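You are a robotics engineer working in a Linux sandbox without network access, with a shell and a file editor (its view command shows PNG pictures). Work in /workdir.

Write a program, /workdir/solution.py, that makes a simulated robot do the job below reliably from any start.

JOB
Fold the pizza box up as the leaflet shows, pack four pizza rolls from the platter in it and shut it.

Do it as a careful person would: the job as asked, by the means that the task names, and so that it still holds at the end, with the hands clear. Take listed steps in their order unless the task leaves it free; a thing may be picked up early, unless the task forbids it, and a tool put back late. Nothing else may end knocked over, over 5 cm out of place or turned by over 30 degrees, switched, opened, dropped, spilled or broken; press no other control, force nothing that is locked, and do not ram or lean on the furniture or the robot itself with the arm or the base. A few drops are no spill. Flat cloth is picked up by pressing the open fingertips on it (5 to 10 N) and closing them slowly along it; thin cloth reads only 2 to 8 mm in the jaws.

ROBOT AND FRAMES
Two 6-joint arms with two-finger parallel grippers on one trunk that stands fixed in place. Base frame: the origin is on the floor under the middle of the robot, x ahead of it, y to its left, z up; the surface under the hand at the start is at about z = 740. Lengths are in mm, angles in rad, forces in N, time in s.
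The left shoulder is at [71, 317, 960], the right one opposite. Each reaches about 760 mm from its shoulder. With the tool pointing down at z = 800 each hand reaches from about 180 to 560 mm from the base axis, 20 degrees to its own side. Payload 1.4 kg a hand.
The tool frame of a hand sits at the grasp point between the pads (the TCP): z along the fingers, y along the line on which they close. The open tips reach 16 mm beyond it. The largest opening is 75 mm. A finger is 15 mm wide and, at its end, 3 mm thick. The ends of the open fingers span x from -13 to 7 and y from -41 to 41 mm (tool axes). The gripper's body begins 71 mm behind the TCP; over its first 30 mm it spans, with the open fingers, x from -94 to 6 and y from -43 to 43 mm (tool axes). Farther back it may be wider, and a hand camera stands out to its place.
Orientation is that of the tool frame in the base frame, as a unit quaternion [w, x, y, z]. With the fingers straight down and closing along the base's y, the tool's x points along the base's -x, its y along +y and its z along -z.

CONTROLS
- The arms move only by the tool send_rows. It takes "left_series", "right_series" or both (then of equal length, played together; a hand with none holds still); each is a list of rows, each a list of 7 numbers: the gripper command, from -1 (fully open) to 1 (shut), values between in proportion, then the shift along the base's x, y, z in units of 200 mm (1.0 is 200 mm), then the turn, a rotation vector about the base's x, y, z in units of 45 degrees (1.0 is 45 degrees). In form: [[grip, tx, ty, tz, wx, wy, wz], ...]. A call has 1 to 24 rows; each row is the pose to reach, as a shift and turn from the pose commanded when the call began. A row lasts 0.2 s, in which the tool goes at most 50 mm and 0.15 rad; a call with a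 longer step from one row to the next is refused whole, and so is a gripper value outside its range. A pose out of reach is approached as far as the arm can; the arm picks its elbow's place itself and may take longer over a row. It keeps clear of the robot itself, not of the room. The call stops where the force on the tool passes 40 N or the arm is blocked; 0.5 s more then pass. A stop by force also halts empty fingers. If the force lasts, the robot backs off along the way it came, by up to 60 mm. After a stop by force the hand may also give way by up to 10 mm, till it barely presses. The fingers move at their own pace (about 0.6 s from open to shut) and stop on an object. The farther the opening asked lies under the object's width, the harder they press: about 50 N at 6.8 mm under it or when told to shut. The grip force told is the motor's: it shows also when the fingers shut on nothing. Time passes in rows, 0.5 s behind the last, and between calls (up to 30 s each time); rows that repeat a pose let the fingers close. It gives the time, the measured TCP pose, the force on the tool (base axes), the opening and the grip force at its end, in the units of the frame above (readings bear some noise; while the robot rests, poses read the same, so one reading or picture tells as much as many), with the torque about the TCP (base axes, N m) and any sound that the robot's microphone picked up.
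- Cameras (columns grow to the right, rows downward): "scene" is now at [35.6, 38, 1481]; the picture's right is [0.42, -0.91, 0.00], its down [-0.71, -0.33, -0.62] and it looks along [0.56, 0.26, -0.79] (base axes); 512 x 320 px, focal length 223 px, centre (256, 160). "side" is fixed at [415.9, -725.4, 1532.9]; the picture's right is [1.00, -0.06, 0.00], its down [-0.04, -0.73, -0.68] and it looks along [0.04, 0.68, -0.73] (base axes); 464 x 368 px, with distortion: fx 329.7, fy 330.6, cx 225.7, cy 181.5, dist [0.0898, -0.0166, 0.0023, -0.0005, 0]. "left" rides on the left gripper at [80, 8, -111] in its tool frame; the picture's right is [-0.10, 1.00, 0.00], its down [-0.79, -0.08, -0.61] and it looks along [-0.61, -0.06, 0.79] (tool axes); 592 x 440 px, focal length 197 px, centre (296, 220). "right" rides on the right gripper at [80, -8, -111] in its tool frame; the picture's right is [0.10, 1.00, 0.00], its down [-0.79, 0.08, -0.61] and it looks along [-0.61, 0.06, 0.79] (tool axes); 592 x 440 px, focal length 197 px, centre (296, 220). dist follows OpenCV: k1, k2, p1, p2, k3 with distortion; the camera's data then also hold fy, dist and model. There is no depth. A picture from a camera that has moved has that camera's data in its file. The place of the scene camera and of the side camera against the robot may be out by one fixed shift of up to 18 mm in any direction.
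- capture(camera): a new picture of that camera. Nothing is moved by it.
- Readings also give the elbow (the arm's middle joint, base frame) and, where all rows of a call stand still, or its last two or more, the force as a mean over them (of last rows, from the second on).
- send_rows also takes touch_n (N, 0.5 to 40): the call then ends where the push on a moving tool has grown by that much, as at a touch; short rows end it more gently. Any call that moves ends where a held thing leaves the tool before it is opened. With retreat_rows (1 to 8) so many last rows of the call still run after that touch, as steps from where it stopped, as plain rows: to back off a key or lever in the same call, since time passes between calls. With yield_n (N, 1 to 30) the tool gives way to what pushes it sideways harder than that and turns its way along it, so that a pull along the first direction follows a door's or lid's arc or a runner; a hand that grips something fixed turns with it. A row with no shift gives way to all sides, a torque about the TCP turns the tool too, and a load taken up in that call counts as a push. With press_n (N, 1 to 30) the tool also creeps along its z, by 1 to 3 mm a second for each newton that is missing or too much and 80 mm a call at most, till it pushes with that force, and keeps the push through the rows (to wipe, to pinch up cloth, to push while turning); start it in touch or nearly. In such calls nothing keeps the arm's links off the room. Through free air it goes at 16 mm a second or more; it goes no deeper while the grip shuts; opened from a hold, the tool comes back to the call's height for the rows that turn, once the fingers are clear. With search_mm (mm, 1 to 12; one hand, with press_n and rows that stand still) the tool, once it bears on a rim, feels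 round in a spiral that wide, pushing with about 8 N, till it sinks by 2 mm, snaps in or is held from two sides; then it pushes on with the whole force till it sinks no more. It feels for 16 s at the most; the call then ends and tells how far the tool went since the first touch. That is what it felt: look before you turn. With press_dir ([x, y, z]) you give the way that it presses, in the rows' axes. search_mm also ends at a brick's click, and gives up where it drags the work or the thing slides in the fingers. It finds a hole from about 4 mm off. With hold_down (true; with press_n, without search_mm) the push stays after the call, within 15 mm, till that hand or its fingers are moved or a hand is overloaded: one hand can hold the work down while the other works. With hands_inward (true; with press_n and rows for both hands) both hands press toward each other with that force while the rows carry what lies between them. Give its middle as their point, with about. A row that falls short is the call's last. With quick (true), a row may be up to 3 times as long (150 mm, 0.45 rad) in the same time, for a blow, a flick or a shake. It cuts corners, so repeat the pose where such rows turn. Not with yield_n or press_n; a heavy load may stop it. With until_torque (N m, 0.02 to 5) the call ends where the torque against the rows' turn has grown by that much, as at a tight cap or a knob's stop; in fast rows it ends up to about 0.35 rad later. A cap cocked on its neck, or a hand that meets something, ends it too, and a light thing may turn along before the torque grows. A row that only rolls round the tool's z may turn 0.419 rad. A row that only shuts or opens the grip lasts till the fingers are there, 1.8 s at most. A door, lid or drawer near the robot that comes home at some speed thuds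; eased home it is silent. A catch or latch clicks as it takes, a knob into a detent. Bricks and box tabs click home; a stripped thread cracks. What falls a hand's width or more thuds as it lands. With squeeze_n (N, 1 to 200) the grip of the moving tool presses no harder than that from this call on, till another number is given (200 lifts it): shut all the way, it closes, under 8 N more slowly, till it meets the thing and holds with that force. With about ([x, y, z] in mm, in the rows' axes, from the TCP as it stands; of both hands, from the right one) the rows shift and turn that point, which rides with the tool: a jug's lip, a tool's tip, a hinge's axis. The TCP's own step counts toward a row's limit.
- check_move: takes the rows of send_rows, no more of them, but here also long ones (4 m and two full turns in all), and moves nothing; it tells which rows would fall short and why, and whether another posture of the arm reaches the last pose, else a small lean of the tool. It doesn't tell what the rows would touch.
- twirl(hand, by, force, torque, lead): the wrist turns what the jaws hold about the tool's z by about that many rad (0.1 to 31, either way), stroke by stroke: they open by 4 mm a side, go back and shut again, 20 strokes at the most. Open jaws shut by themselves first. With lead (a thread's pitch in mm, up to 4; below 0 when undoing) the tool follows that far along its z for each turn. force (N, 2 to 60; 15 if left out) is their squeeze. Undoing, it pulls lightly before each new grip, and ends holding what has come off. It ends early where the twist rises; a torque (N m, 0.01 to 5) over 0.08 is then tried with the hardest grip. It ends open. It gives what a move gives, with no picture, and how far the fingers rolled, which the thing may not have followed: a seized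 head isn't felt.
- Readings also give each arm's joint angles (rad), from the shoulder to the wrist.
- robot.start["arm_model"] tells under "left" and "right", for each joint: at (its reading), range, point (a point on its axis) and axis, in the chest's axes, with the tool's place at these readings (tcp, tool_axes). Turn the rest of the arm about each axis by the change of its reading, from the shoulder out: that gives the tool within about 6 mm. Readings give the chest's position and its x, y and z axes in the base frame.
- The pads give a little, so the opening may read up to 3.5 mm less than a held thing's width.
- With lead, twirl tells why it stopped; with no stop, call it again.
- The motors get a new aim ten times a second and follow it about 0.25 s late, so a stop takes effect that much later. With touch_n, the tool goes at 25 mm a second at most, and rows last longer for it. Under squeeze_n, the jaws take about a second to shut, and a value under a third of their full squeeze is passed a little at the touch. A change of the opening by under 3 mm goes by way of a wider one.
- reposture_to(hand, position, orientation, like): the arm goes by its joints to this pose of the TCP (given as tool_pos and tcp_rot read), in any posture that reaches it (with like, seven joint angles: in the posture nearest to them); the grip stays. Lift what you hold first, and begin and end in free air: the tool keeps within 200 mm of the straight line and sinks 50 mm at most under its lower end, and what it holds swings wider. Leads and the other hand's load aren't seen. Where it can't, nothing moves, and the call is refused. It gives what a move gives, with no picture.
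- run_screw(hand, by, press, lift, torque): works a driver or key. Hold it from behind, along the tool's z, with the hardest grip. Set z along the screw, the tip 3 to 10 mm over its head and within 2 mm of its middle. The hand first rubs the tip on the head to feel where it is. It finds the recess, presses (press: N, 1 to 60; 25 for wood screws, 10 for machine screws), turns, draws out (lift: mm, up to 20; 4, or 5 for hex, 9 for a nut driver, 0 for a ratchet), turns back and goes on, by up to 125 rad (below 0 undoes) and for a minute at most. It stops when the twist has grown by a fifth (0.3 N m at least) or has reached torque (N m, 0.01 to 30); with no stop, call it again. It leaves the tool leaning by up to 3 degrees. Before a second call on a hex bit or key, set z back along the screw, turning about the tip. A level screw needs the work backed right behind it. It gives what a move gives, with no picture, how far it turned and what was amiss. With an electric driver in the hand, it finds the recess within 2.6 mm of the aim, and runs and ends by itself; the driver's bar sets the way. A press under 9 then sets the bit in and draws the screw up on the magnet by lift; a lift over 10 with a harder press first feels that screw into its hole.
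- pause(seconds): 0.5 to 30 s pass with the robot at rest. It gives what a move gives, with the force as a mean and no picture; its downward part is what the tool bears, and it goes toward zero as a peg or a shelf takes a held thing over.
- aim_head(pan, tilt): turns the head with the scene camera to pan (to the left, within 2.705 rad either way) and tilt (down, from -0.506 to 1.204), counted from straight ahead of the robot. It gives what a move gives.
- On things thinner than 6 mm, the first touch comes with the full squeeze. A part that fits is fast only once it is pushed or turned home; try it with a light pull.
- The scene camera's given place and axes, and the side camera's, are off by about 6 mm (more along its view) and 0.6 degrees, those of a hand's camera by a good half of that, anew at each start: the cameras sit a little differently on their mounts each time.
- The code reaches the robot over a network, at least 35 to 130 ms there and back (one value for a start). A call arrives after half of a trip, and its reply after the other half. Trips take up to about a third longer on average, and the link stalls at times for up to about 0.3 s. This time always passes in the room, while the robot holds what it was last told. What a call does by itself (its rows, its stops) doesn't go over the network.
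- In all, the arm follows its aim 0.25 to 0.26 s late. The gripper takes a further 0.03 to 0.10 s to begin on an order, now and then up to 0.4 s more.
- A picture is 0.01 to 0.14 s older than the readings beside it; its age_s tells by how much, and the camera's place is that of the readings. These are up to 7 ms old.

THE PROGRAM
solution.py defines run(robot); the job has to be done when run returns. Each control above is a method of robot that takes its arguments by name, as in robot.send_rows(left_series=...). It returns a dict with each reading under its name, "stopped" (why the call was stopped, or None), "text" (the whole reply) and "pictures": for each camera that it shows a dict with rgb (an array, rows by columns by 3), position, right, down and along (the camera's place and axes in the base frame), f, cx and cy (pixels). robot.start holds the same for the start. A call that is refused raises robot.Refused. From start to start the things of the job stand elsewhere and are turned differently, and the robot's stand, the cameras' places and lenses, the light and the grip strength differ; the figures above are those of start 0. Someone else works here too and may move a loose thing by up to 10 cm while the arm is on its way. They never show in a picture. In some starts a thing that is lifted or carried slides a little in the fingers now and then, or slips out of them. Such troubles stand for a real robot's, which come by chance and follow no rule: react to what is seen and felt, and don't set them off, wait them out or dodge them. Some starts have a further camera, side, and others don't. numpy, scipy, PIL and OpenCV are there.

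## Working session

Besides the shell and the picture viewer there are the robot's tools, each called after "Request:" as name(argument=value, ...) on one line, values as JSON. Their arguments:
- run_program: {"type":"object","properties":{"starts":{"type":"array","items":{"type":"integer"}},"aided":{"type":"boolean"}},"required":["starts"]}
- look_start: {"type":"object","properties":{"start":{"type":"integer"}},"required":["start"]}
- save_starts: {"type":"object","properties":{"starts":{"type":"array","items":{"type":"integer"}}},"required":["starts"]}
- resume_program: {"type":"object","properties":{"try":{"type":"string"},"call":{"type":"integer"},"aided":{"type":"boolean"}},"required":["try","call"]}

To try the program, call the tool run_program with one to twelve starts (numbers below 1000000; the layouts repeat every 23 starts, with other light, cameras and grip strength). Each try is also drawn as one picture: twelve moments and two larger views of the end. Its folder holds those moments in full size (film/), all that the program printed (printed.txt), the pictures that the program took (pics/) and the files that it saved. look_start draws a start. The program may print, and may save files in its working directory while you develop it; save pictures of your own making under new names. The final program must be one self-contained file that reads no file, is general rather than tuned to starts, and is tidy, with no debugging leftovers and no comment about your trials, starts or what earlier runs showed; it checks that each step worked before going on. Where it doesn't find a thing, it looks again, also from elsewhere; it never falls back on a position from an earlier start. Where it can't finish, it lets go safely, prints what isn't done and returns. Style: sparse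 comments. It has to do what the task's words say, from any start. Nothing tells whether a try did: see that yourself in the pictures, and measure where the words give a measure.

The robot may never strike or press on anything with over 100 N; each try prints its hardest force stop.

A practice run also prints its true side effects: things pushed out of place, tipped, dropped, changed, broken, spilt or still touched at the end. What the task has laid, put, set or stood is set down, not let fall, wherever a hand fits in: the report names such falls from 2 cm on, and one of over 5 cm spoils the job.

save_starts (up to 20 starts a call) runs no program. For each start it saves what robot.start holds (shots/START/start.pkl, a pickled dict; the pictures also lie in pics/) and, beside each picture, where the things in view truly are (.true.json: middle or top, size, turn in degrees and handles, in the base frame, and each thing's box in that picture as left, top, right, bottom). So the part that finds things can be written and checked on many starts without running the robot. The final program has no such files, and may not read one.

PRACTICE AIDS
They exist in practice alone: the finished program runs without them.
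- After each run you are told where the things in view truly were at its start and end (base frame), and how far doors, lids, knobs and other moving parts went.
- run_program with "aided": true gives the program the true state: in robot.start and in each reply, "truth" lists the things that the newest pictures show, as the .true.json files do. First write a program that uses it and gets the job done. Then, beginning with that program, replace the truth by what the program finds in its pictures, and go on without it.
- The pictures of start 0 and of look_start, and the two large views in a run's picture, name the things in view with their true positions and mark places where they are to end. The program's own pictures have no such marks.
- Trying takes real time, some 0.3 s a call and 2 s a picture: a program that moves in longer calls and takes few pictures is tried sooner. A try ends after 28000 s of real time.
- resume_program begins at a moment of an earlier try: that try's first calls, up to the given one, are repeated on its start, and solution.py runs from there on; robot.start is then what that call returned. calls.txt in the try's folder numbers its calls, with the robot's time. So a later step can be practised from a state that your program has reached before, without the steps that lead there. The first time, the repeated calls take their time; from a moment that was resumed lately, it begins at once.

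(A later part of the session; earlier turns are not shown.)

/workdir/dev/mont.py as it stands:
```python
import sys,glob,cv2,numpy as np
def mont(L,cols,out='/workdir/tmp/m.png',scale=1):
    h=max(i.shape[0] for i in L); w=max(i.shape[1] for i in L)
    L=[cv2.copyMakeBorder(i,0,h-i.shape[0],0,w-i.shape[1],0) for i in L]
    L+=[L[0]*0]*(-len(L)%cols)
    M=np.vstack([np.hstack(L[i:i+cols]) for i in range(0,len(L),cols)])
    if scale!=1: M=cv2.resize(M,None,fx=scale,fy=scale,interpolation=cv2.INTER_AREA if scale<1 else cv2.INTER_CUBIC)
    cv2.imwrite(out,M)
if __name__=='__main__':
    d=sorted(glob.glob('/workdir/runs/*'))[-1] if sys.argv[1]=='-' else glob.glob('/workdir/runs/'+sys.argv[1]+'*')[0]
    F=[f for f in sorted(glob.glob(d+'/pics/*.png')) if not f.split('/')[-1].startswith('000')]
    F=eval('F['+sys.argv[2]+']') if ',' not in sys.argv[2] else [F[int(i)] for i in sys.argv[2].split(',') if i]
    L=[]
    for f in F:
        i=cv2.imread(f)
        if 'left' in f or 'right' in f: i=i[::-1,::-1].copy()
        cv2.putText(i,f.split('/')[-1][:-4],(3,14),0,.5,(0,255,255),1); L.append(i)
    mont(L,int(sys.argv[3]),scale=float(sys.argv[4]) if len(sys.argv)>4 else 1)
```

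Request:
run_program(starts=[151,152,153,154,155,156,157,158,159,160])

```text
start 151: the program ran to its end; ended at 1069 s after 717 calls; force stops 2, the hardest at 40 N; side effects: none; picture: runs/088_start151/film.png
truly, at the start (base frame, mm): pizza box middle [450.0, -240.0, 741.0], turned 159.0 degrees; pizza roll middle [552.0, 173.0, 754.0], turned -51.0 degrees; pizza box inside top [449.0, -242.0, 743.0], turned 159.0 degrees; pizza roll middle [626.0, 232.0, 754.0], turned 109.0 degrees; pizza roll middle [606.0, 106.0, 754.0], turned 29.0 degrees; pizza roll middle [680.0, 165.0, 754.0], turned -171.0 degrees; pizza box right side middle [341.0, -199.0, 741.0], turned to 0.0 degrees (shut 90.0, open 0.0); pizza box right front ear middle [385.0, -85.0, 741.0], turned to -0.0 degrees (shut 90.0, open 0.0); pizza box right back ear middle [299.0, -312.0, 741.0], turned to 0.0 degrees (shut 90.0, open 0.0); pizza box front wall middle [493.0, -127.0, 741.0], turned to -0.0 degrees (shut 90.0, open 0.0); pizza box wall top middle [502.0, -102.0, 741.0], turned to -0.0 degrees (shut 90.0, open 0.0); pizza box back wall middle [407.0, -353.0, 741.0], turned to -0.0 degrees (shut 90.0, open 0.0); pizza box inner wall middle [512.0, -77.0, 741.0], turned to 0.0 degrees (shut 90.0, open 0.0); pizza box left side middle [558.0, -281.0, 741.0], turned to 0.0 degrees (shut 90.0, open 0.0); pizza box left front ear middle [601.0, -167.0, 741.0], turned to -0.0 degrees (shut 90.0, open 0.0); pizza box right lid wing middle [265.0, -426.0, 741.0], turned to 0.0 degrees (shut 90.0, open 0.0)
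truly, at the end (base frame, mm): pizza box middle [388.0, -103.0, 741.0], turned 178.0 degrees; pizza roll middle [418.0, -138.0, 753.0], turned -16.0 degrees; pizza box inside top [388.0, -105.0, 743.0], turned 178.0 degrees; pizza roll middle [339.0, -137.0, 753.0], turned -48.0 degrees; pizza roll middle [421.0, -56.0, 753.0], turned 114.0 degrees; pizza roll middle [345.0, -63.0, 753.0], turned 92.0 degrees
truly, parts that move: pizza box right side turns from 90 (shut) to 0 (open) degrees: 0 at the start, 0 to 135.6 on the way, 89.6 at the end; pizza box right front ear turns from 90 (shut) to 0 (open) degrees: -0 at the start, -1.8 to 161.5 on the way, 89.6 at the end; pizza box right back ear turns from 90 (shut) to 0 (open) degrees: 0 at the start, -1.7 to 160.8 on the way, 89.4 at the end; pizza box front wall turns from 90 (shut) to 0 (open) degrees: -0 at the start, -1.4 to 91.3 on the way, 89.5 at the end; pizza box wall top turns from 90 (shut) to 0 (open) degrees: -0 at the start, -0.1 to 97.4 on the way, 79.9 at the end; pizza box back wall turns from 90 (shut) to 0 (open) degrees: -0 at the start, -0.9 to 90.5 on the way, 87.6 at the end; pizza box inner wall turns from 90 (shut) to 0 (open) degrees: 0 at the start, 0 to 106.7 on the way, 99.1 at the end; pizza box left side turns from 90 (shut) to 0 (open) degrees: 0 at the start, 0 to 141 on the way, 89.6 at the end
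All done.

start 152: the program ran to its end; ended at 835 s after 550 calls; force stops 0; side effects: none; picture: runs/088_start152/film.png
truly, at the start (base frame, mm): pizza box middle [479.0, -61.0, 741.0], turned 171.0 degrees; pizza roll middle [419.0, 268.0, 754.0], turned -14.0 degrees; pizza box inside top [479.0, -62.0, 743.0], turned 171.0 degrees; pizza roll middle [513.0, 261.0, 754.0], turned 146.0 degrees; pizza roll middle [426.0, 354.0, 754.0], turned -94.0 degrees; pizza roll middle [519.0, 347.0, 754.0], turned 66.0 degrees; pizza box right side middle [365.0, -42.0, 741.0], turned to 0.0 degrees (shut 90.0, open 0.0); pizza box right front ear middle [384.0, 79.0, 741.0], turned to -0.0 degrees (shut 90.0, open 0.0); pizza box right back ear middle [346.0, -161.0, 741.0], turned to 0.0 degrees (shut 90.0, open 0.0); pizza box front wall middle [498.0, 59.0, 741.0], turned to -0.0 degrees (shut 90.0, open 0.0); pizza box back wall middle [460.0, -180.0, 741.0], turned to -0.0 degrees (shut 90.0, open 0.0); platter middle [469.0, 308.0, 745.0], turned -94.0 degrees; pizza box wall top middle [502.0, 86.0, 741.0], turned to -0.0 degrees (shut 90.0, open 0.0); pizza box right lid wing middle [336.0, -280.0, 741.0], turned to 0.0 degrees (shut 90.0, open 0.0); pizza box inner wall middle [507.0, 112.0, 741.0], turned to 0.0 degrees (shut 90.0, open 0.0); pizza box lid middle [441.0, -294.0, 741.0], turned to 0.0 degrees (shut 90.0, open 0.0)
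truly, at the end (base frame, mm): pizza box middle [349.0, -107.0, 741.0], turned -180.0 degrees; pizza roll middle [384.0, -142.0, 753.0], turned -60.0 degrees; pizza box inside top [349.0, -108.0, 743.0], turned -180.0 degrees; pizza roll middle [315.0, -142.0, 753.0], turned 177.0 degrees; pizza roll middle [384.0, -68.0, 753.0], turned -94.0 degrees; pizza roll middle [314.0, -68.0, 753.0], turned 96.0 degrees; pizza box right back ear middle [285.0, -201.0, 766.0], turned to 89.4 degrees (shut 90.0, open 0.0)
truly, parts that move: pizza box right side turns from 90 (shut) to 0 (open) degrees: 0 at the start, 0 to 135.7 on the way, 89.6 at the end; pizza box right front ear turns from 90 (shut) to 0 (open) degrees: -0 at the start, -1.8 to 161.6 on the way, 89.6 at the end; pizza box right back ear turns from 90 (shut) to 0 (open) degrees: 0 at the start, -1.9 to 161.5 on the way, 89.4 at the end; pizza box front wall turns from 90 (shut) to 0 (open) degrees: -0 at the start, -1.2 to 90.6 on the way, 89.5 at the end; pizza box back wall turns from 90 (shut) to 0 (open) degrees: -0 at the start, -0.9 to 87.5 on the way, 87.5 at the end; pizza box wall top turns from 90 (shut) to 0 (open) degrees: -0 at the start, -0.1 to 97.5 on the way, 79.8 at the end; pizza box right lid wing turns from 90 (shut) to 0 (open) degrees: 0 at the start, 0 to 155.5 on the way, 92.1 at the end; pizza box inner wall turns from 90 (shut) to 0 (open) degrees: 0 at the start, 0 to 110.9 on the way, 99.2 at the end
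All done.

start 153: the program ran to its end; ended at 894 s after 569 calls; force stops 1, the hardest at 40 N; side effects: none; picture: runs/088_start153/film.png
truly, at the start (base frame, mm): pizza box middle [359.0, -200.0, 741.0], turned -159.0 degrees; pizza roll middle [415.0, 156.0, 754.0], turned -90.0 degrees; pizza box inside top [359.0, -202.0, 743.0], turned -159.0 degrees; pizza roll middle [385.0, 237.0, 754.0], turned -10.0 degrees; pizza roll middle [503.0, 188.0, 754.0], turned 110.0 degrees; pizza roll middle [473.0, 269.0, 754.0], turned -170.0 degrees; pizza box front wall middle [315.0, -88.0, 741.0], turned to -0.0 degrees (shut 90.0, open 0.0); pizza box wall top middle [305.0, -63.0, 741.0], turned to -0.0 degrees (shut 90.0, open 0.0); pizza box inner wall middle [295.0, -37.0, 741.0], turned to 0.0 degrees (shut 90.0, open 0.0); pizza box right front ear middle [207.0, -129.0, 741.0], turned to -0.0 degrees (shut 90.0, open 0.0); pizza box right side middle [251.0, -243.0, 741.0], turned to 0.0 degrees (shut 90.0, open 0.0); pizza box left front ear middle [422.0, -44.0, 741.0], turned to -0.0 degrees (shut 90.0, open 0.0); pizza box left side middle [467.0, -158.0, 741.0], turned to 0.0 degrees (shut 90.0, open 0.0); pizza box back wall middle [403.0, -313.0, 741.0], turned to -0.0 degrees (shut 90.0, open 0.0); pizza box right back ear middle [295.0, -355.0, 741.0], turned to 0.0 degrees (shut 90.0, open 0.0); pizza box left back ear middle [510.0, -270.0, 741.0], turned to 0.0 degrees (shut 90.0, open 0.0)
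truly, at the end (base frame, mm): pizza box middle [374.0, -124.0, 741.0], turned -180.0 degrees; pizza roll middle [410.0, -157.0, 753.0], turned -135.0 degrees; pizza box inside top [374.0, -125.0, 743.0], turned -180.0 degrees; pizza roll middle [337.0, -158.0, 753.0], turned 63.0 degrees; pizza roll middle [411.0, -81.0, 753.0], turned -85.0 degrees; pizza roll middle [338.0, -87.0, 753.0], turned 82.0 degrees; pizza box right back ear middle [309.0, -217.0, 766.0], turned to 89.5 degrees (shut 90.0, open 0.0); pizza box back wall middle [374.0, -221.0, 766.0], turned to 87.5 degrees (shut 90.0, open 0.0)
truly, parts that move: pizza box front wall turns from 90 (shut) to 0 (open) degrees: -0 at the start, -1.3 to 90.8 on the way, 89.5 at the end; pizza box wall top turns from 90 (shut) to 0 (open) degrees: -0 at the start, -0.1 to 97.6 on the way, 81 at the end; pizza box inner wall turns from 90 (shut) to 0 (open) degrees: 0 at the start, -0.1 to 110.6 on the way, 98.1 at the end; pizza box right front ear turns from 90 (shut) to 0 (open) degrees: -0 at the start, -2.6 to 160.7 on the way, 89.6 at the end; pizza box right side turns from 90 (shut) to 0 (open) degrees: 0 at the start, 0 to 136 on the way, 89.6 at the end; pizza box left front ear turns from 90 (shut) to 0 (open) degrees: -0 at the start, -5.8 to 161.4 on the way, 89.6 at the end; pizza box left side turns from 90 (shut) to 0 (open) degrees: 0 at the start, 0 to 138.4 on the way, 89.6 at the end; pizza box back wall turns from 90 (shut) to 0 (open) degrees: -0 at the start, -2.5 to 90.5 on the way, 87.5 at the end
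All done.

start 154: the program ran to its end; ended at 860 s after 549 calls; force stops 0; side effects: none; picture: runs/088_start154/film.png
truly, at the start (base frame, mm): pizza box middle [450.0, -257.0, 741.0], turned -169.0 degrees; pizza roll middle [366.0, 204.0, 754.0], turned -19.0 degrees; pizza box inside top [450.0, -259.0, 743.0], turned -169.0 degrees; pizza roll middle [383.0, 119.0, 754.0], turned -99.0 degrees; pizza roll middle [475.0, 138.0, 754.0], turned 101.0 degrees; pizza roll middle [458.0, 222.0, 754.0], turned -179.0 degrees; pizza box right front ear middle [313.0, -159.0, 741.0], turned to -0.0 degrees (shut 90.0, open 0.0); pizza box right side middle [336.0, -279.0, 741.0], turned to 0.0 degrees (shut 90.0, open 0.0); pizza box front wall middle [427.0, -139.0, 741.0], turned to -0.0 degrees (shut 90.0, open 0.0); pizza box wall top middle [422.0, -112.0, 741.0], turned to -0.0 degrees (shut 90.0, open 0.0); pizza box inner wall middle [417.0, -85.0, 741.0], turned to 0.0 degrees (shut 90.0, open 0.0); pizza box right back ear middle [359.0, -397.0, 741.0], turned to 0.0 degrees (shut 90.0, open 0.0); pizza box left front ear middle [540.0, -115.0, 741.0], turned to -0.0 degrees (shut 90.0, open 0.0); pizza box back wall middle [473.0, -376.0, 741.0], turned to -0.0 degrees (shut 90.0, open 0.0); pizza box left side middle [563.0, -236.0, 741.0], turned to 0.0 degrees (shut 90.0, open 0.0); platter middle [420.0, 171.0, 745.0], turned 101.0 degrees
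truly, at the end (base frame, mm): pizza box middle [369.0, -121.0, 741.0], turned 180.0 degrees; pizza roll middle [405.0, -154.0, 753.0], turned -114.0 degrees; pizza box inside top [369.0, -122.0, 743.0], turned 180.0 degrees; pizza roll middle [335.0, -154.0, 753.0], turned 176.0 degrees; pizza roll middle [407.0, -73.0, 753.0], turned -108.0 degrees; pizza roll middle [336.0, -70.0, 753.0], turned 106.0 degrees; pizza box right back ear middle [304.0, -214.0, 766.0], turned to 89.5 degrees (shut 90.0, open 0.0)
truly, parts that move: pizza box right front ear turns from 90 (shut) to 0 (open) degrees: -0 at the start, -18 to 161.1 on the way, 89.6 at the end; pizza box right side turns from 90 (shut) to 0 (open) degrees: 0 at the start, 0 to 142.6 on the way, 89.6 at the end; pizza box front wall turns from 90 (shut) to 0 (open) degrees: -0 at the start, -1.5 to 90.7 on the way, 89.5 at the end; pizza box wall top turns from 90 (shut) to 0 (open) degrees: -0 at the start, -0.1 to 97.5 on the way, 81 at the end; pizza box inner wall turns from 90 (shut) to 0 (open) degrees: 0 at the start, 0 to 109 on the way, 98.2 at the end; pizza box right back ear turns from 90 (shut) to 0 (open) degrees: 0 at the start, -18 to 161.9 on the way, 89.5 at the end; pizza box left front ear turns from 90 (shut) to 0 (open) degrees: -0 at the start, -11.4 to 161.5 on the way, 89.6 at the end; pizza box back wall turns from 90 (shut) to 0 (open) degrees: -0 at the start, -1.2 to 90.5 on the way, 87.5 at the end
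All done.

start 155: the program ran to its end; ended at 905 s after 594 calls; force stops 4, the hardest at 40 N; side effects: none; picture: runs/088_start155/film.png
truly, at the start (base frame, mm): pizza box middle [504.0, -207.0, 741.0], turned 154.0 degrees; pizza roll middle [493.0, 80.0, 754.0], turned 104.0 degrees; pizza box inside top [504.0, -209.0, 743.0], turned 154.0 degrees; pizza roll middle [555.0, 140.0, 754.0], turned 24.0 degrees; pizza roll middle [427.0, 147.0, 754.0], turned -56.0 degrees; pizza roll middle [489.0, 207.0, 754.0], turned -136.0 degrees; pizza box right side middle [401.0, -156.0, 741.0], turned to 0.0 degrees (shut 90.0, open 0.0); pizza box right back ear middle [348.0, -264.0, 741.0], turned to 0.0 degrees (shut 90.0, open 0.0); pizza box right front ear middle [455.0, -46.0, 741.0], turned to -0.0 degrees (shut 90.0, open 0.0); pizza box back wall middle [451.0, -316.0, 741.0], turned to -0.0 degrees (shut 90.0, open 0.0); pizza box front wall middle [558.0, -99.0, 741.0], turned to -0.0 degrees (shut 90.0, open 0.0); pizza box right lid wing middle [304.0, -375.0, 741.0], turned to 0.0 degrees (shut 90.0, open 0.0); pizza box wall top middle [570.0, -74.0, 741.0], turned to -0.0 degrees (shut 90.0, open 0.0); pizza box inner wall middle [582.0, -50.0, 741.0], turned to 0.0 degrees (shut 90.0, open 0.0); pizza box lid middle [400.0, -419.0, 741.0], turned to 0.0 degrees (shut 90.0, open 0.0); platter middle [491.0, 143.0, 745.0], turned -136.0 degrees
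truly, at the end (base frame, mm): pizza box middle [376.0, -98.0, 741.0], turned 180.0 degrees; pizza roll middle [411.0, -130.0, 753.0], turned 56.0 degrees; pizza box inside top [376.0, -100.0, 743.0], turned 180.0 degrees; pizza roll middle [336.0, -128.0, 753.0], turned -104.0 degrees; pizza roll middle [412.0, -60.0, 753.0], turned 23.0 degrees; pizza roll middle [335.0, -51.0, 753.0], turned 160.0 degrees
truly, parts that move: pizza box right side turns from 90 (shut) to 0 (open) degrees: 0 at the start, 0 to 136.2 on the way, 89.5 at the end; pizza box right back ear turns from 90 (shut) to 0 (open) degrees: 0 at the start, -2.5 to 161.5 on the way, 90.3 at the end; pizza box right front ear turns from 90 (shut) to 0 (open) degrees: -0 at the start, -2.4 to 160.5 on the way, 89.6 at the end; pizza box back wall turns from 90 (shut) to 0 (open) degrees: -0 at the start, -1.3 to 90.5 on the way, 87.9 at the end; pizza box front wall turns from 90 (shut) to 0 (open) degrees: -0 at the start, -1.4 to 91.4 on the way, 89.5 at the end; pizza box right lid wing turns from 90 (shut) to 0 (open) degrees: 0 at the start, 0 to 152.7 on the way, 90.4 at the end; pizza box wall top turns from 90 (shut) to 0 (open) degrees: -0 at the start, -0.1 to 98 on the way, 79.8 at the end; pizza box inner wall turns from 90 (shut) to 0 (open) degrees: 0 at the start, -0.1 to 110.5 on the way, 99.2 at the end
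All done.

start 156: the program ran to its end; ended at 1206 s after 795 calls; force stops 1, the hardest at 40 N; side effects: pizza box left dust is still touched; pizza box left side is still touched; picture: runs/088_start156/film.png
truly, at the start (base frame, mm): pizza box middle [503.0, -91.0, 741.0], turned 166.0 degrees; pizza roll middle [556.0, 337.0, 754.0], turned -138.0 degrees; pizza box inside top [503.0, -93.0, 743.0], turned 166.0 degrees; pizza roll middle [498.0, 263.0, 754.0], turned 22.0 degrees; pizza roll middle [566.0, 210.0, 754.0], turned -58.0 degrees; pizza roll middle [624.0, 284.0, 754.0], turned 142.0 degrees; pizza box right side middle [391.0, -64.0, 741.0], turned to 0.0 degrees (shut 90.0, open 0.0); pizza box right back ear middle [362.0, -181.0, 741.0], turned to 0.0 degrees (shut 90.0, open 0.0); pizza box right front ear middle [420.0, 55.0, 741.0], turned to -0.0 degrees (shut 90.0, open 0.0); pizza box back wall middle [474.0, -209.0, 741.0], turned to -0.0 degrees (shut 90.0, open 0.0); pizza box right lid wing middle [343.0, -299.0, 741.0], turned to 0.0 degrees (shut 90.0, open 0.0); platter middle [561.0, 274.0, 745.0], turned 142.0 degrees; pizza box front wall middle [532.0, 26.0, 741.0], turned to -0.0 degrees (shut 90.0, open 0.0); pizza box wall top middle [539.0, 52.0, 741.0], turned to -0.0 degrees (shut 90.0, open 0.0); pizza box inner wall middle [545.0, 79.0, 741.0], turned to 0.0 degrees (shut 90.0, open 0.0); pizza box lid middle [447.0, -321.0, 741.0], turned to 0.0 degrees (shut 90.0, open 0.0)
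truly, at the end (base frame, mm): pizza box middle [265.0, -707.0, 873.0], turned -87.0 degrees; pizza roll middle [257.0, -656.0, 893.0], turned 64.0 degrees; pizza roll middle [308.0, -658.0, 889.0], turned 141.0 degrees; pizza roll middle [206.0, -657.0, 898.0], turned -74.0 degrees; pizza roll middle [209.0, -713.0, 889.0], turned -44.0 degrees; pizza box left side middle [263.0, -620.0, 911.0], turned to 89.2 degrees (shut 90.0, open 0.0); pizza box left lid wing middle [268.0, -626.0, 912.0], turned to 95.3 degrees (shut 90.0, open 0.0); pizza box left front ear middle [172.0, -654.0, 914.0], turned to 89.6 degrees (shut 90.0, open 0.0); pizza box lid middle [276.0, -713.0, 917.0], turned to 94.3 degrees (shut 90.0, open 0.0); pizza box wall top middle [176.0, -719.0, 928.0], turned to 84.7 degrees (shut 90.0, open 0.0); pizza box lid flap middle [183.0, -715.0, 902.0], turned to 85.4 degrees (shut 90.0, open 0.0); pizza box inner wall middle [178.0, -716.0, 905.0], turned to 94.4 degrees (shut 90.0, open 0.0); pizza box front wall middle [171.0, -716.0, 905.0], turned to 89.4 degrees (shut 90.0, open 0.0); pizza box left back ear middle [357.0, -641.0, 900.0], turned to 89.4 degrees (shut 90.0, open 0.0); pizza box back wall middle [365.0, -705.0, 890.0], turned to 87.5 degrees (shut 90.0, open 0.0); pizza box right front ear middle [177.0, -777.0, 895.0], turned to 89.6 degrees (shut 90.0, open 0.0)
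truly, parts that move: pizza box right side turns from 90 (shut) to 0 (open) degrees: 0 at the start, 0 to 141 on the way, 89.6 at the end; pizza box right back ear turns from 90 (shut) to 0 (open) degrees: 0 at the start, -13.6 to 161.6 on the way, 89.4 at the end; pizza box right front ear turns from 90 (shut) to 0 (open) degrees: -0 at the start, -13.6 to 161 on the way, 89.6 at the end; pizza box back wall turns from 90 (shut) to 0 (open) degrees: -0 at the start, -1.3 to 90.6 on the way, 87.5 at the end; pizza box right lid wing turns from 90 (shut) to 0 (open) degrees: 0 at the start, 0 to 157.7 on the way, 93.2 at the end; pizza box front wall turns from 90 (shut) to 0 (open) degrees: -0 at the start, -2.5 to 90.7 on the way, 89.4 at the end; pizza box wall top turns from 90 (shut) to 0 (open) degrees: -0 at the start, -0.1 to 98 on the way, 84.7 at the end; pizza box inner wall turns from 90 (shut) to 0 (open) degrees: 0 at the start, 0 to 109.7 on the way, 94.4 at the end
While trying to pack the rolls: the rolls do not get into the box.
While trying to shut the lid: the lid does not stay shut.
While trying to shut the lid: the box is not to be seen.
While trying to shut the lid: the box is no longer where it was.
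While trying to shut the lid: the box is not to be seen.
While trying to shut the lid: the box is not to be seen.
Not done: shut the lid.

start 157: the program ran to its end; ended at 953 s after 610 calls; force stops 0; side effects: none; picture: runs/088_start157/film.png
truly, at the start (base frame, mm): pizza box middle [418.0, -198.0, 741.0], turned -147.0 degrees; pizza roll middle [524.0, 163.0, 754.0], turned 146.0 degrees; pizza box inside top [419.0, -200.0, 743.0], turned -147.0 degrees; pizza roll middle [453.0, 211.0, 754.0], turned -134.0 degrees; pizza roll middle [400.0, 132.0, 754.0], turned 26.0 degrees; pizza roll middle [472.0, 85.0, 754.0], turned -54.0 degrees; pizza box front wall middle [352.0, -97.0, 741.0], turned to -0.0 degrees (shut 90.0, open 0.0); pizza box wall top middle [338.0, -74.0, 741.0], turned to -0.0 degrees (shut 90.0, open 0.0); pizza box right front ear middle [255.0, -159.0, 741.0], turned to -0.0 degrees (shut 90.0, open 0.0); pizza box inner wall middle [323.0, -52.0, 741.0], turned to 0.0 degrees (shut 90.0, open 0.0); pizza box right side middle [321.0, -261.0, 741.0], turned to 0.0 degrees (shut 90.0, open 0.0); pizza box left front ear middle [448.0, -33.0, 741.0], turned to -0.0 degrees (shut 90.0, open 0.0); pizza box left side middle [515.0, -135.0, 741.0], turned to 0.0 degrees (shut 90.0, open 0.0); pizza box back wall middle [484.0, -300.0, 741.0], turned to -0.0 degrees (shut 90.0, open 0.0); pizza box right back ear middle [387.0, -362.0, 741.0], turned to 0.0 degrees (shut 90.0, open 0.0); pizza box left back ear middle [581.0, -236.0, 741.0], turned to 0.0 degrees (shut 90.0, open 0.0)
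truly, at the end (base frame, mm): pizza box middle [341.0, -126.0, 741.0], turned 180.0 degrees; pizza roll middle [376.0, -158.0, 753.0], turned -69.0 degrees; pizza box inside top [341.0, -128.0, 743.0], turned 180.0 degrees; pizza roll middle [295.0, -164.0, 753.0], turned -63.0 degrees; pizza roll middle [380.0, -82.0, 753.0], turned 114.0 degrees; pizza roll middle [301.0, -91.0, 753.0], turned -133.0 degrees; pizza box right back ear middle [276.0, -219.0, 766.0], turned to 89.5 degrees (shut 90.0, open 0.0)
truly, parts that move: pizza box front wall turns from 90 (shut) to 0 (open) degrees: -0 at the start, -2.5 to 90.6 on the way, 89.5 at the end; pizza box wall top turns from 90 (shut) to 0 (open) degrees: -0 at the start, -0.1 to 97.7 on the way, 80.9 at the end; pizza box right front ear turns from 90 (shut) to 0 (open) degrees: -0 at the start, -13.1 to 160.6 on the way, 89.6 at the end; pizza box inner wall turns from 90 (shut) to 0 (open) degrees: 0 at the start, 0 to 109.2 on the way, 98.1 at the end; pizza box right side turns from 90 (shut) to 0 (open) degrees: 0 at the start, 0 to 140.8 on the way, 89.5 at the end; pizza box left front ear turns from 90 (shut) to 0 (open) degrees: -0 at the start, -17.1 to 161.4 on the way, 89.6 at the end; pizza box left side turns from 90 (shut) to 0 (open) degrees: 0 at the start, 0 to 143.7 on the way, 89.5 at the end; pizza box back wall turns from 90 (shut) to 0 (open) degrees: -0 at the start, -1.8 to 73.1 on the way, 26.4 at the end
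All done.

start 158: the program ran to its end; ended at 859 s after 528 calls; force stops 0; side effects: none; picture: runs/088_start158/film.png
truly, at the start (base frame, mm): pizza box middle [447.0, -263.0, 741.0], turned -165.0 degrees; pizza roll middle [465.0, 74.0, 754.0], turned 94.0 degrees; pizza box inside top [447.0, -265.0, 743.0], turned -165.0 degrees; pizza roll middle [537.0, 122.0, 754.0], turned 14.0 degrees; pizza roll middle [485.0, 200.0, 754.0], turned -146.0 degrees; pizza roll middle [413.0, 152.0, 754.0], turned -66.0 degrees; pizza box right front ear middle [303.0, -176.0, 741.0], turned to -0.0 degrees (shut 90.0, open 0.0); pizza box front wall middle [415.0, -147.0, 741.0], turned to -0.0 degrees (shut 90.0, open 0.0); pizza box wall top middle [408.0, -120.0, 741.0], turned to -0.0 degrees (shut 90.0, open 0.0); pizza box inner wall middle [400.0, -94.0, 741.0], turned to 0.0 degrees (shut 90.0, open 0.0); pizza box right side middle [335.0, -294.0, 741.0], turned to 0.0 degrees (shut 90.0, open 0.0); pizza box left front ear middle [526.0, -114.0, 741.0], turned to -0.0 degrees (shut 90.0, open 0.0); pizza box left side middle [558.0, -232.0, 741.0], turned to 0.0 degrees (shut 90.0, open 0.0); pizza box right back ear middle [367.0, -410.0, 741.0], turned to 0.0 degrees (shut 90.0, open 0.0); pizza box back wall middle [479.0, -380.0, 741.0], turned to -0.0 degrees (shut 90.0, open 0.0); pizza box left back ear middle [590.0, -348.0, 741.0], turned to 0.0 degrees (shut 90.0, open 0.0)
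truly, at the end (base frame, mm): pizza box middle [352.0, -114.0, 741.0], turned 180.0 degrees; pizza roll middle [385.0, -146.0, 753.0], turned 48.0 degrees; pizza box inside top [352.0, -116.0, 743.0], turned 180.0 degrees; pizza roll middle [310.0, -144.0, 753.0], turned -171.0 degrees; pizza roll middle [386.0, -75.0, 753.0], turned 9.0 degrees; pizza roll middle [308.0, -76.0, 753.0], turned -161.0 degrees
truly, parts that move: pizza box right front ear turns from 90 (shut) to 0 (open) degrees: -0 at the start, -15.7 to 161.1 on the way, 89.6 at the end; pizza box front wall turns from 90 (shut) to 0 (open) degrees: -0 at the start, -1.1 to 90.7 on the way, 89.4 at the end; pizza box wall top turns from 90 (shut) to 0 (open) degrees: -0 at the start, -0.1 to 97.9 on the way, 82.9 at the end; pizza box inner wall turns from 90 (shut) to 0 (open) degrees: 0 at the start, 0 to 111 on the way, 96.2 at the end; pizza box right side turns from 90 (shut) to 0 (open) degrees: 0 at the start, 0 to 141.8 on the way, 89.5 at the end; pizza box left front ear turns from 90 (shut) to 0 (open) degrees: -0 at the start, -12.2 to 160.3 on the way, 89.6 at the end; pizza box left side turns from 90 (shut) to 0 (open) degrees: 0 at the start, 0 to 141.9 on the way, 89.5 at the end; pizza box right back ear turns from 90 (shut) to 0 (open) degrees: 0 at the start, -15.6 to 161.5 on the way, 89.5 at the end
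All done.

start 159: the program ran to its end; ended at 986 s after 626 calls; force stops 1, the hardest at 40 N; side effects: none; picture: runs/088_start159/film.png
truly, at the start (base frame, mm): pizza box middle [479.0, -295.0, 741.0], turned -174.0 degrees; pizza roll middle [611.0, 99.0, 754.0], turned 51.0 degrees; pizza box inside top [480.0, -297.0, 743.0], turned -174.0 degrees; pizza roll middle [666.0, 165.0, 754.0], turned 131.0 degrees; pizza roll middle [538.0, 158.0, 754.0], turned -149.0 degrees; pizza roll middle [593.0, 225.0, 754.0], turned -69.0 degrees; pizza box right front ear middle [352.0, -185.0, 741.0], turned to -0.0 degrees (shut 90.0, open 0.0); pizza box right side middle [364.0, -306.0, 741.0], turned to 0.0 degrees (shut 90.0, open 0.0); pizza box front wall middle [468.0, -175.0, 741.0], turned to -0.0 degrees (shut 90.0, open 0.0); pizza box wall top middle [465.0, -148.0, 741.0], turned to -0.0 degrees (shut 90.0, open 0.0); pizza box inner wall middle [462.0, -121.0, 741.0], turned to 0.0 degrees (shut 90.0, open 0.0); pizza box right back ear middle [376.0, -426.0, 741.0], turned to 0.0 degrees (shut 90.0, open 0.0); pizza box left front ear middle [582.0, -162.0, 741.0], turned to -0.0 degrees (shut 90.0, open 0.0); pizza box back wall middle [491.0, -415.0, 741.0], turned to -0.0 degrees (shut 90.0, open 0.0); pizza box left side middle [594.0, -284.0, 741.0], turned to 0.0 degrees (shut 90.0, open 0.0); pizza box left back ear middle [606.0, -403.0, 741.0], turned to 0.0 degrees (shut 90.0, open 0.0)
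truly, at the end (base frame, mm): pizza box middle [374.0, -113.0, 741.0], turned -179.0 degrees; pizza roll middle [408.0, -141.0, 753.0], turned -177.0 degrees; pizza box inside top [374.0, -114.0, 743.0], turned -179.0 degrees; pizza roll middle [333.0, -148.0, 753.0], turned 21.0 degrees; pizza roll middle [405.0, -74.0, 753.0], turned 162.0 degrees; pizza roll middle [327.0, -76.0, 753.0], turned -23.0 degrees; pizza box right back ear middle [312.0, -208.0, 766.0], turned to 89.4 degrees (shut 90.0, open 0.0)
truly, parts that move: pizza box right front ear turns from 90 (shut) to 0 (open) degrees: -0 at the start, -1 to 160.9 on the way, 89.6 at the end; pizza box right side turns from 90 (shut) to 0 (open) degrees: 0 at the start, 0 to 134.2 on the way, 89.5 at the end; pizza box front wall turns from 90 (shut) to 0 (open) degrees: -0 at the start, -1.2 to 91.1 on the way, 89.5 at the end; pizza box wall top turns from 90 (shut) to 0 (open) degrees: -0 at the start, -0.1 to 98.1 on the way, 79.3 at the end; pizza box inner wall turns from 90 (shut) to 0 (open) degrees: 0 at the start, 0 to 110.9 on the way, 99.7 at the end; pizza box right back ear turns from 90 (shut) to 0 (open) degrees: 0 at the start, -0.1 to 161.6 on the way, 89.4 at the end; pizza box left front ear turns from 90 (shut) to 0 (open) degrees: -0 at the start, -15 to 161.5 on the way, 89.6 at the end; pizza box back wall turns from 90 (shut) to 0 (open) degrees: -0 at the start, -0.8 to 87.8 on the way, 87.8 at the end
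All done.

start 160: the program ran to its end; ended at 996 s after 614 calls; force stops 0; side effects: none; picture: runs/088_start160/film.png
truly, at the start (base frame, mm): pizza box middle [445.0, -63.0, 741.0], turned 179.0 degrees; pizza roll middle [505.0, 269.0, 754.0], turned 85.0 degrees; pizza box inside top [445.0, -65.0, 743.0], turned 179.0 degrees; pizza roll middle [583.0, 305.0, 754.0], turned 5.0 degrees; pizza roll middle [466.0, 355.0, 754.0], turned -75.0 degrees; pizza roll middle [544.0, 391.0, 754.0], turned -155.0 degrees; pizza box right side middle [329.0, -62.0, 741.0], turned to 0.0 degrees (shut 90.0, open 0.0); pizza box right front ear middle [331.0, 61.0, 741.0], turned to -0.0 degrees (shut 90.0, open 0.0); pizza box right back ear middle [328.0, -182.0, 741.0], turned to 0.0 degrees (shut 90.0, open 0.0); pizza box front wall middle [446.0, 58.0, 741.0], turned to -0.0 degrees (shut 90.0, open 0.0); pizza box wall top middle [447.0, 85.0, 741.0], turned to -0.0 degrees (shut 90.0, open 0.0); pizza box inner wall middle [447.0, 112.0, 741.0], turned to 0.0 degrees (shut 90.0, open 0.0); pizza box back wall middle [443.0, -184.0, 741.0], turned to -0.0 degrees (shut 90.0, open 0.0); pizza box left side middle [561.0, -65.0, 741.0], turned to 0.0 degrees (shut 90.0, open 0.0); pizza box left front ear middle [562.0, 58.0, 741.0], turned to -0.0 degrees (shut 90.0, open 0.0); pizza box right lid wing middle [336.0, -301.0, 741.0], turned to 0.0 degrees (shut 90.0, open 0.0)
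truly, at the end (base frame, mm): pizza box middle [371.0, -117.0, 741.0], turned -179.0 degrees; pizza roll middle [405.0, -147.0, 753.0], turned 54.0 degrees; pizza box inside top [371.0, -118.0, 743.0], turned -179.0 degrees; pizza roll middle [337.0, -156.0, 753.0], turned 34.0 degrees; pizza roll middle [403.0, -70.0, 753.0], turned -149.0 degrees; pizza roll middle [334.0, -77.0, 753.0], turned -154.0 degrees; pizza box right back ear middle [308.0, -211.0, 766.0], turned to 89.6 degrees (shut 90.0, open 0.0); pizza box back wall middle [373.0, -214.0, 766.0], turned to 87.5 degrees (shut 90.0, open 0.0)
truly, parts that move: pizza box right side turns from 90 (shut) to 0 (open) degrees: 0 at the start, 0 to 135.5 on the way, 89.6 at the end; pizza box right front ear turns from 90 (shut) to 0 (open) degrees: -0 at the start, -1.6 to 161 on the way, 89.6 at the end; pizza box right back ear turns from 90 (shut) to 0 (open) degrees: 0 at the start, -1.6 to 161.2 on the way, 89.6 at the end; pizza box front wall turns from 90 (shut) to 0 (open) degrees: -0 at the start, -2 to 90.7 on the way, 89.4 at the end; pizza box wall top turns from 90 (shut) to 0 (open) degrees: -0 at the start, -0.1 to 97.7 on the way, 82.7 at the end; pizza box inner wall turns from 90 (shut) to 0 (open) degrees: 0 at the start, 0 to 99.8 on the way, 96.4 at the end; pizza box back wall turns from 90 (shut) to 0 (open) degrees: -0 at the start, -1.6 to 87.5 on the way, 87.5 at the end; pizza box left side turns from 90 (shut) to 0 (open) degrees: 0 at the start, 0 to 141.8 on the way, 89.6 at the end
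All done.
```

```bash
cd /workdir; for n in 156 157; do ls runs/088_start$n/pics | wc -l; ls runs/088_start$n/pics | tail -60 | grep png | tr '\n' ' '; ls runs/088_start$n/film | tr '\n' ' '; done; tail -75 runs/088_start157/calls.txt | cut -c1-150; cat dev/v.py; grep -n "def print_on_top" -A28 src/b_vision.py
```

```text
302
732_right.png 734_right.png 736_right.png 738_right.png 748_right.png 750_right.png 760_right.png 762_right.png 774_right.png 776_right.png 778_right.png 780_right.png 783_right.png 785_right.png 790_scene.png 792_right.png 794_right.png 806_right.png 808_right.png 811_right.png 822_right.png 826_right.png 828_right.png 830_right.png 834_scene.png 836_scene.png 838_scene.png 840_scene.png 842_scene.png 844_scene.png 00_0s.png 01_47s.png 02_104s.png 03_223s.png 04_352s.png 05_549s.png 06_738s.png 07_801s.png 08_869s.png 09_1111s.png 10_1196s.png 11_1206s.png 188
438_right.png 440_right.png 451_right.png 453_right.png 468_right.png 471_right.png 481_right.png 483_right.png 492_right.png 494_right.png 506_right.png 509_scene.png 511_left.png 515_left.png 521_left.png 534_scene.png 536_left.png 540_left.png 546_left.png 558_scene.png 560_left.png 563_left.png 569_left.png 581_scene.png 583_left.png 587_left.png 593_left.png 605_scene.png 609_left.png 658_right.png 00_0s.png 01_26s.png 02_65s.png 03_111s.png 04_162s.png 05_231s.png 06_363s.png 07_496s.png 08_644s.png 09_737s.png 10_841s.png 11_953s.png 536 847.4 s send_rows
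537 848.2 s send_rows
538 848.3 s capture
539 849.3 s send_rows
540 851.5 s send_rows
541 852.3 s send_rows
542 853.6 s send_rows
543 855.6 s send_rows
544 855.7 s capture
545 858.0 s send_rows
546 859.6 s send_rows
547 860.4 s send_rows
548 861.2 s send_rows
549 862.0 s send_rows
550 863.2 s send_rows
551 864.6 s send_rows
552 865.6 s send_rows
553 869.3 s send_rows
554 872.9 s send_rows
555 874.0 s aim_head
556 874.1 s capture
557 877.0 s send_rows
558 880.3 s send_rows
559 883.3 s send_rows
560 883.4 s capture
561 884.9 s send_rows
562 885.6 s send_rows
563 886.5 s send_rows
564 887.5 s send_rows
565 889.3 s send_rows
566 890.1 s send_rows
567 891.7 s send_rows
568 893.3 s send_rows
569 894.9 s send_rows
570 896.5 s send_rows
571 897.5 s send_rows
572 898.5 s send_rows
573 899.5 s send_rows
574 900.6 s send_rows
575 901.6 s send_rows
576 902.6 s send_rows
577 903.6 s send_rows
578 905.0 s send_rows
579 905.8 s send_rows
580 906.6 s send_rows
581 907.4 s send_rows
582 908.2 s send_rows
583 909.0 s send_rows
584 909.8 s send_rows
585 910.6 s send_rows
586 911.5 s send_rows
587 912.5 s send_rows
588 913.3 s send_rows
589 914.3 s send_rows
590 915.2 s send_rows
591 916.0 s send_rows
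592 917.0 s send_rows
593 917.8 s send_rows
594 918.6 s send_rows
595 919.6 s send_rows
596 920.4 s send_rows
597 921.4 s send_rows
598 922.2 s send_rows
599 923.0 s send_rows
600 923.8 s send_rows
601 924.6 s send_rows
602 934.2 s pause
603 936.8 s send_rows
604 940.4 s pause
605 943.6 s send_rows
606 946.8 s send_rows
607 948.4 s send_rows
608 948.5 s capture
609 949.8 s send_rows
610 953.2 s send_rows
import sys,glob,cv2
sys.path.insert(0,'/workdir/dev')
from mont import mont
d=sorted(glob.glob('/workdir/runs/*'))[-1] if sys.argv[1]=='-' else sorted(glob.glob('/workdir/runs/'+sys.argv[1]+'*'))[0]
L=[]
for k in sys.argv[2].split(','):
    f=glob.glob(f'{d}/film/{int(k[1:]):02d}_*')[0] if k[0]=='f' else glob.glob(f'{d}/pics/{int(k[1:]):03d}_*.png')[0] if k[0]=='p' else f'{d}/o{int(k):02d}.png'
    i=cv2.imread(f)
    if k[0]=='p' and 'scene' not in f and 'side' not in f: i=i[::-1,::-1].copy()
    if k[0] not in 'fp': i=cv2.resize(i,None,fx=.5,fy=.5,interpolation=cv2.INTER_AREA)
    cv2.putText(i,k,(3,14),0,.5,(0,255,255),1); L.append(i)
mont(L,int(sys.argv[3]) if len(sys.argv)>3 else 2,scale=float(sys.argv[4]) if len(sys.argv)>4 else 1)
81:def print_on_top(picture, C):
82-    """Whether the lid's red lettering lies over the middle of the box; C is in the box frame."""
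83-    grid = np.arange(-60, 61, 2.)
84-    R, G = (np.float32(from_above(picture, C, picture['rgb'][..., k], grid, grid, 50))
85-            for k in (0, 1))
86-    redness = (R - G) / (R + G + 10)
87-    rows, _ = np.nonzero(redness - np.median(redness) > .1)
88-    return len(rows) > 150 and abs(grid[rows].mean()) < 16
89-
90-
91-def card_and_ring(angles):
92-    """Points on the card, and points on the table around it."""
93-    F, on, footprint = frames(angles), [], np.zeros((340, 640), np.uint8)
94-    grid = np.stack(np.meshgrid(np.arange(-396, 240, 16), np.arange(-168, 169, 16), [0]), -1)
95-    grid = grid.reshape(-1, 3)
96-    for name, (normals, offsets) in zip(NAMES, HULLS):
97-        on.append(apply(F[name], grid[(grid[:, :2] @ normals.T - offsets).max(1) < -3]))
98-        outline = apply(F[name], [(*corner, 0) for corner in PANELS[name][3]])
99-        cv2.fillPoly(footprint, [np.int32(outline[:, :2] + [400, 170])], 1)
100-    away = cv2.distanceTransform(1 - footprint, cv2.DIST_L2, 3)[grid[:, 1] + 170, grid[:, 0] + 400]
101-    return np.vstack(on), grid[(away > 4) & (away < 36)]
102-
103-
104-def locate(picture, hidden, C, angles, around, reach, turn):
105-    """The likeliest places of the box by colour: rows of a score up to 1, x, y and yaw."""
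106-    on, ring = card_and_ring(angles)
107-    P, layer = np.vstack([on, ring]), np.repeat([0, 1], [len(on), len(ring)])
108-    table, card = (mask & (hidden == 0) for mask in table_and_card(picture['rgb']))
109-    value = np.float32([card - 3. * table, 1.5 * table - .7 * card]) / (len(on) + 1.5 * len(ring))
```

View /workdir/runs/088_start157/film.png

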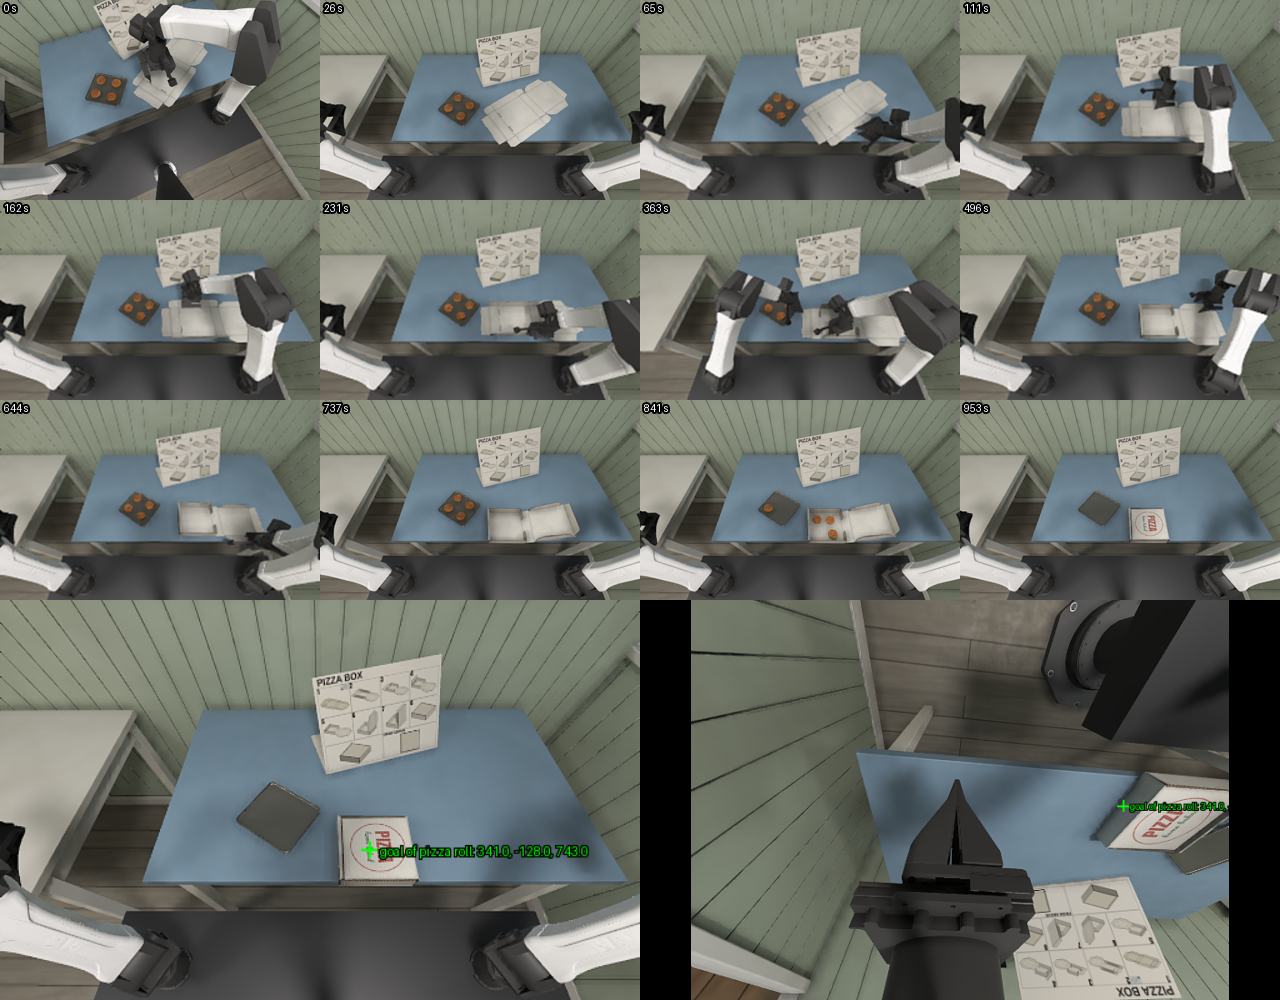

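View /workdir/runs/088_start156/film.png

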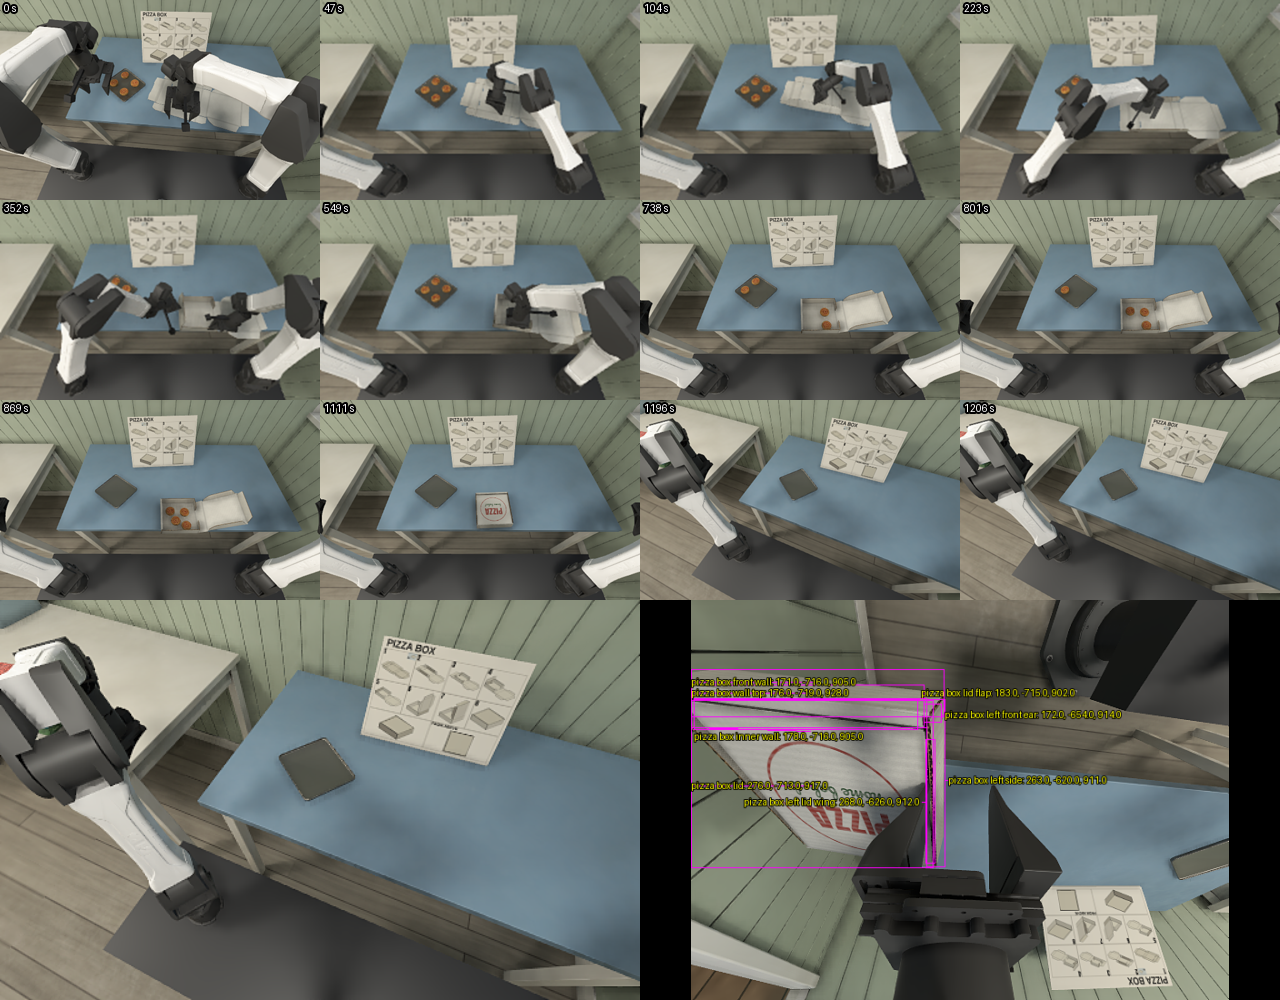

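```bash
cd /workdir; ls runs/088_start156/pics | grep png | sed -n 75,130p | tr '\n' ' '; python3 dev/v.py 088_start157 p605,p609,p658,f11 2 1.1; cp tmp/m.png tmp/m157.png; cat runs/088_start156/printed.txt; awk 'NR>560 && NR<760' runs/088_start156/calls.txt | grep -v send_rows | tr '\n' ';' | cut -c1-2500
```

```text
486_left.png 492_left.png 504_scene.png 506_left.png 510_left.png 516_left.png 529_scene.png 531_left.png 535_left.png 541_left.png 552_scene.png 554_left.png 559_scene.png 561_left.png 566_scene.png 568_left.png 572_left.png 576_scene.png 578_left.png 583_scene.png 585_left.png 589_left.png 594_scene.png 596_left.png 598_left.png 602_scene.png 605_left.png 610_left.png 616_left.png 630_scene.png 632_right.png 635_scene.png 638_left.png 688_right.png 690_right.png 695_scene.png 697_right.png 699_right.png 701_right.png 703_right.png 705_right.png 707_right.png 709_right.png 711_right.png 713_right.png 727_right.png 730_right.png 732_right.png 734_right.png 736_right.png 738_right.png 748_right.png 750_right.png 760_right.png 762_right.png 774_right.png While trying to pack the rolls: the rolls do not get into the box.
While trying to shut the lid: the lid does not stay shut.
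While trying to shut the lid: the box is not to be seen.
While trying to shut the lid: the box is no longer where it was.
While trying to shut the lid: the box is not to be seen.
While trying to shut the lid: the box is not to be seen.
Not done: shut the lid.
565 842.4 s capture;571 850.2 s capture;584 869.0 s aim_head;585 869.1 s capture;587 877.1 s capture;589 883.6 s aim_head;590 883.7 s capture;593 891.4 s capture;637 941.7 s pause;639 947.8 s pause;642 954.2 s capture;644 955.7 s capture;648 966.3 s aim_head;649 966.3 s capture;651 974.0 s capture;653 977.2 s capture;655 980.1 s capture;657 982.6 s capture;659 988.7 s capture;661 994.7 s capture;663 998.0 s capture;665 1000.5 s capture;667 1006.7 s capture;680 1024.0 s capture;683 1034.8 s capture;685 1037.5 s capture;687 1040.8 s capture;689 1043.4 s capture;691 1045.6 s capture;701 1055.7 s capture;703 1056.7 s capture;713 1065.9 s capture;715 1067.5 s capture;726 1077.3 s capture;728 1079.1 s capture;730 1082.6 s capture;732 1085.1 s capture;735 1093.8 s capture;737 1100.0 s capture;741 1110.8 s aim_head;742 1110.8 s capture;744 1118.6 s capture;746 1121.5 s capture;758 1136.9 s capture;
```

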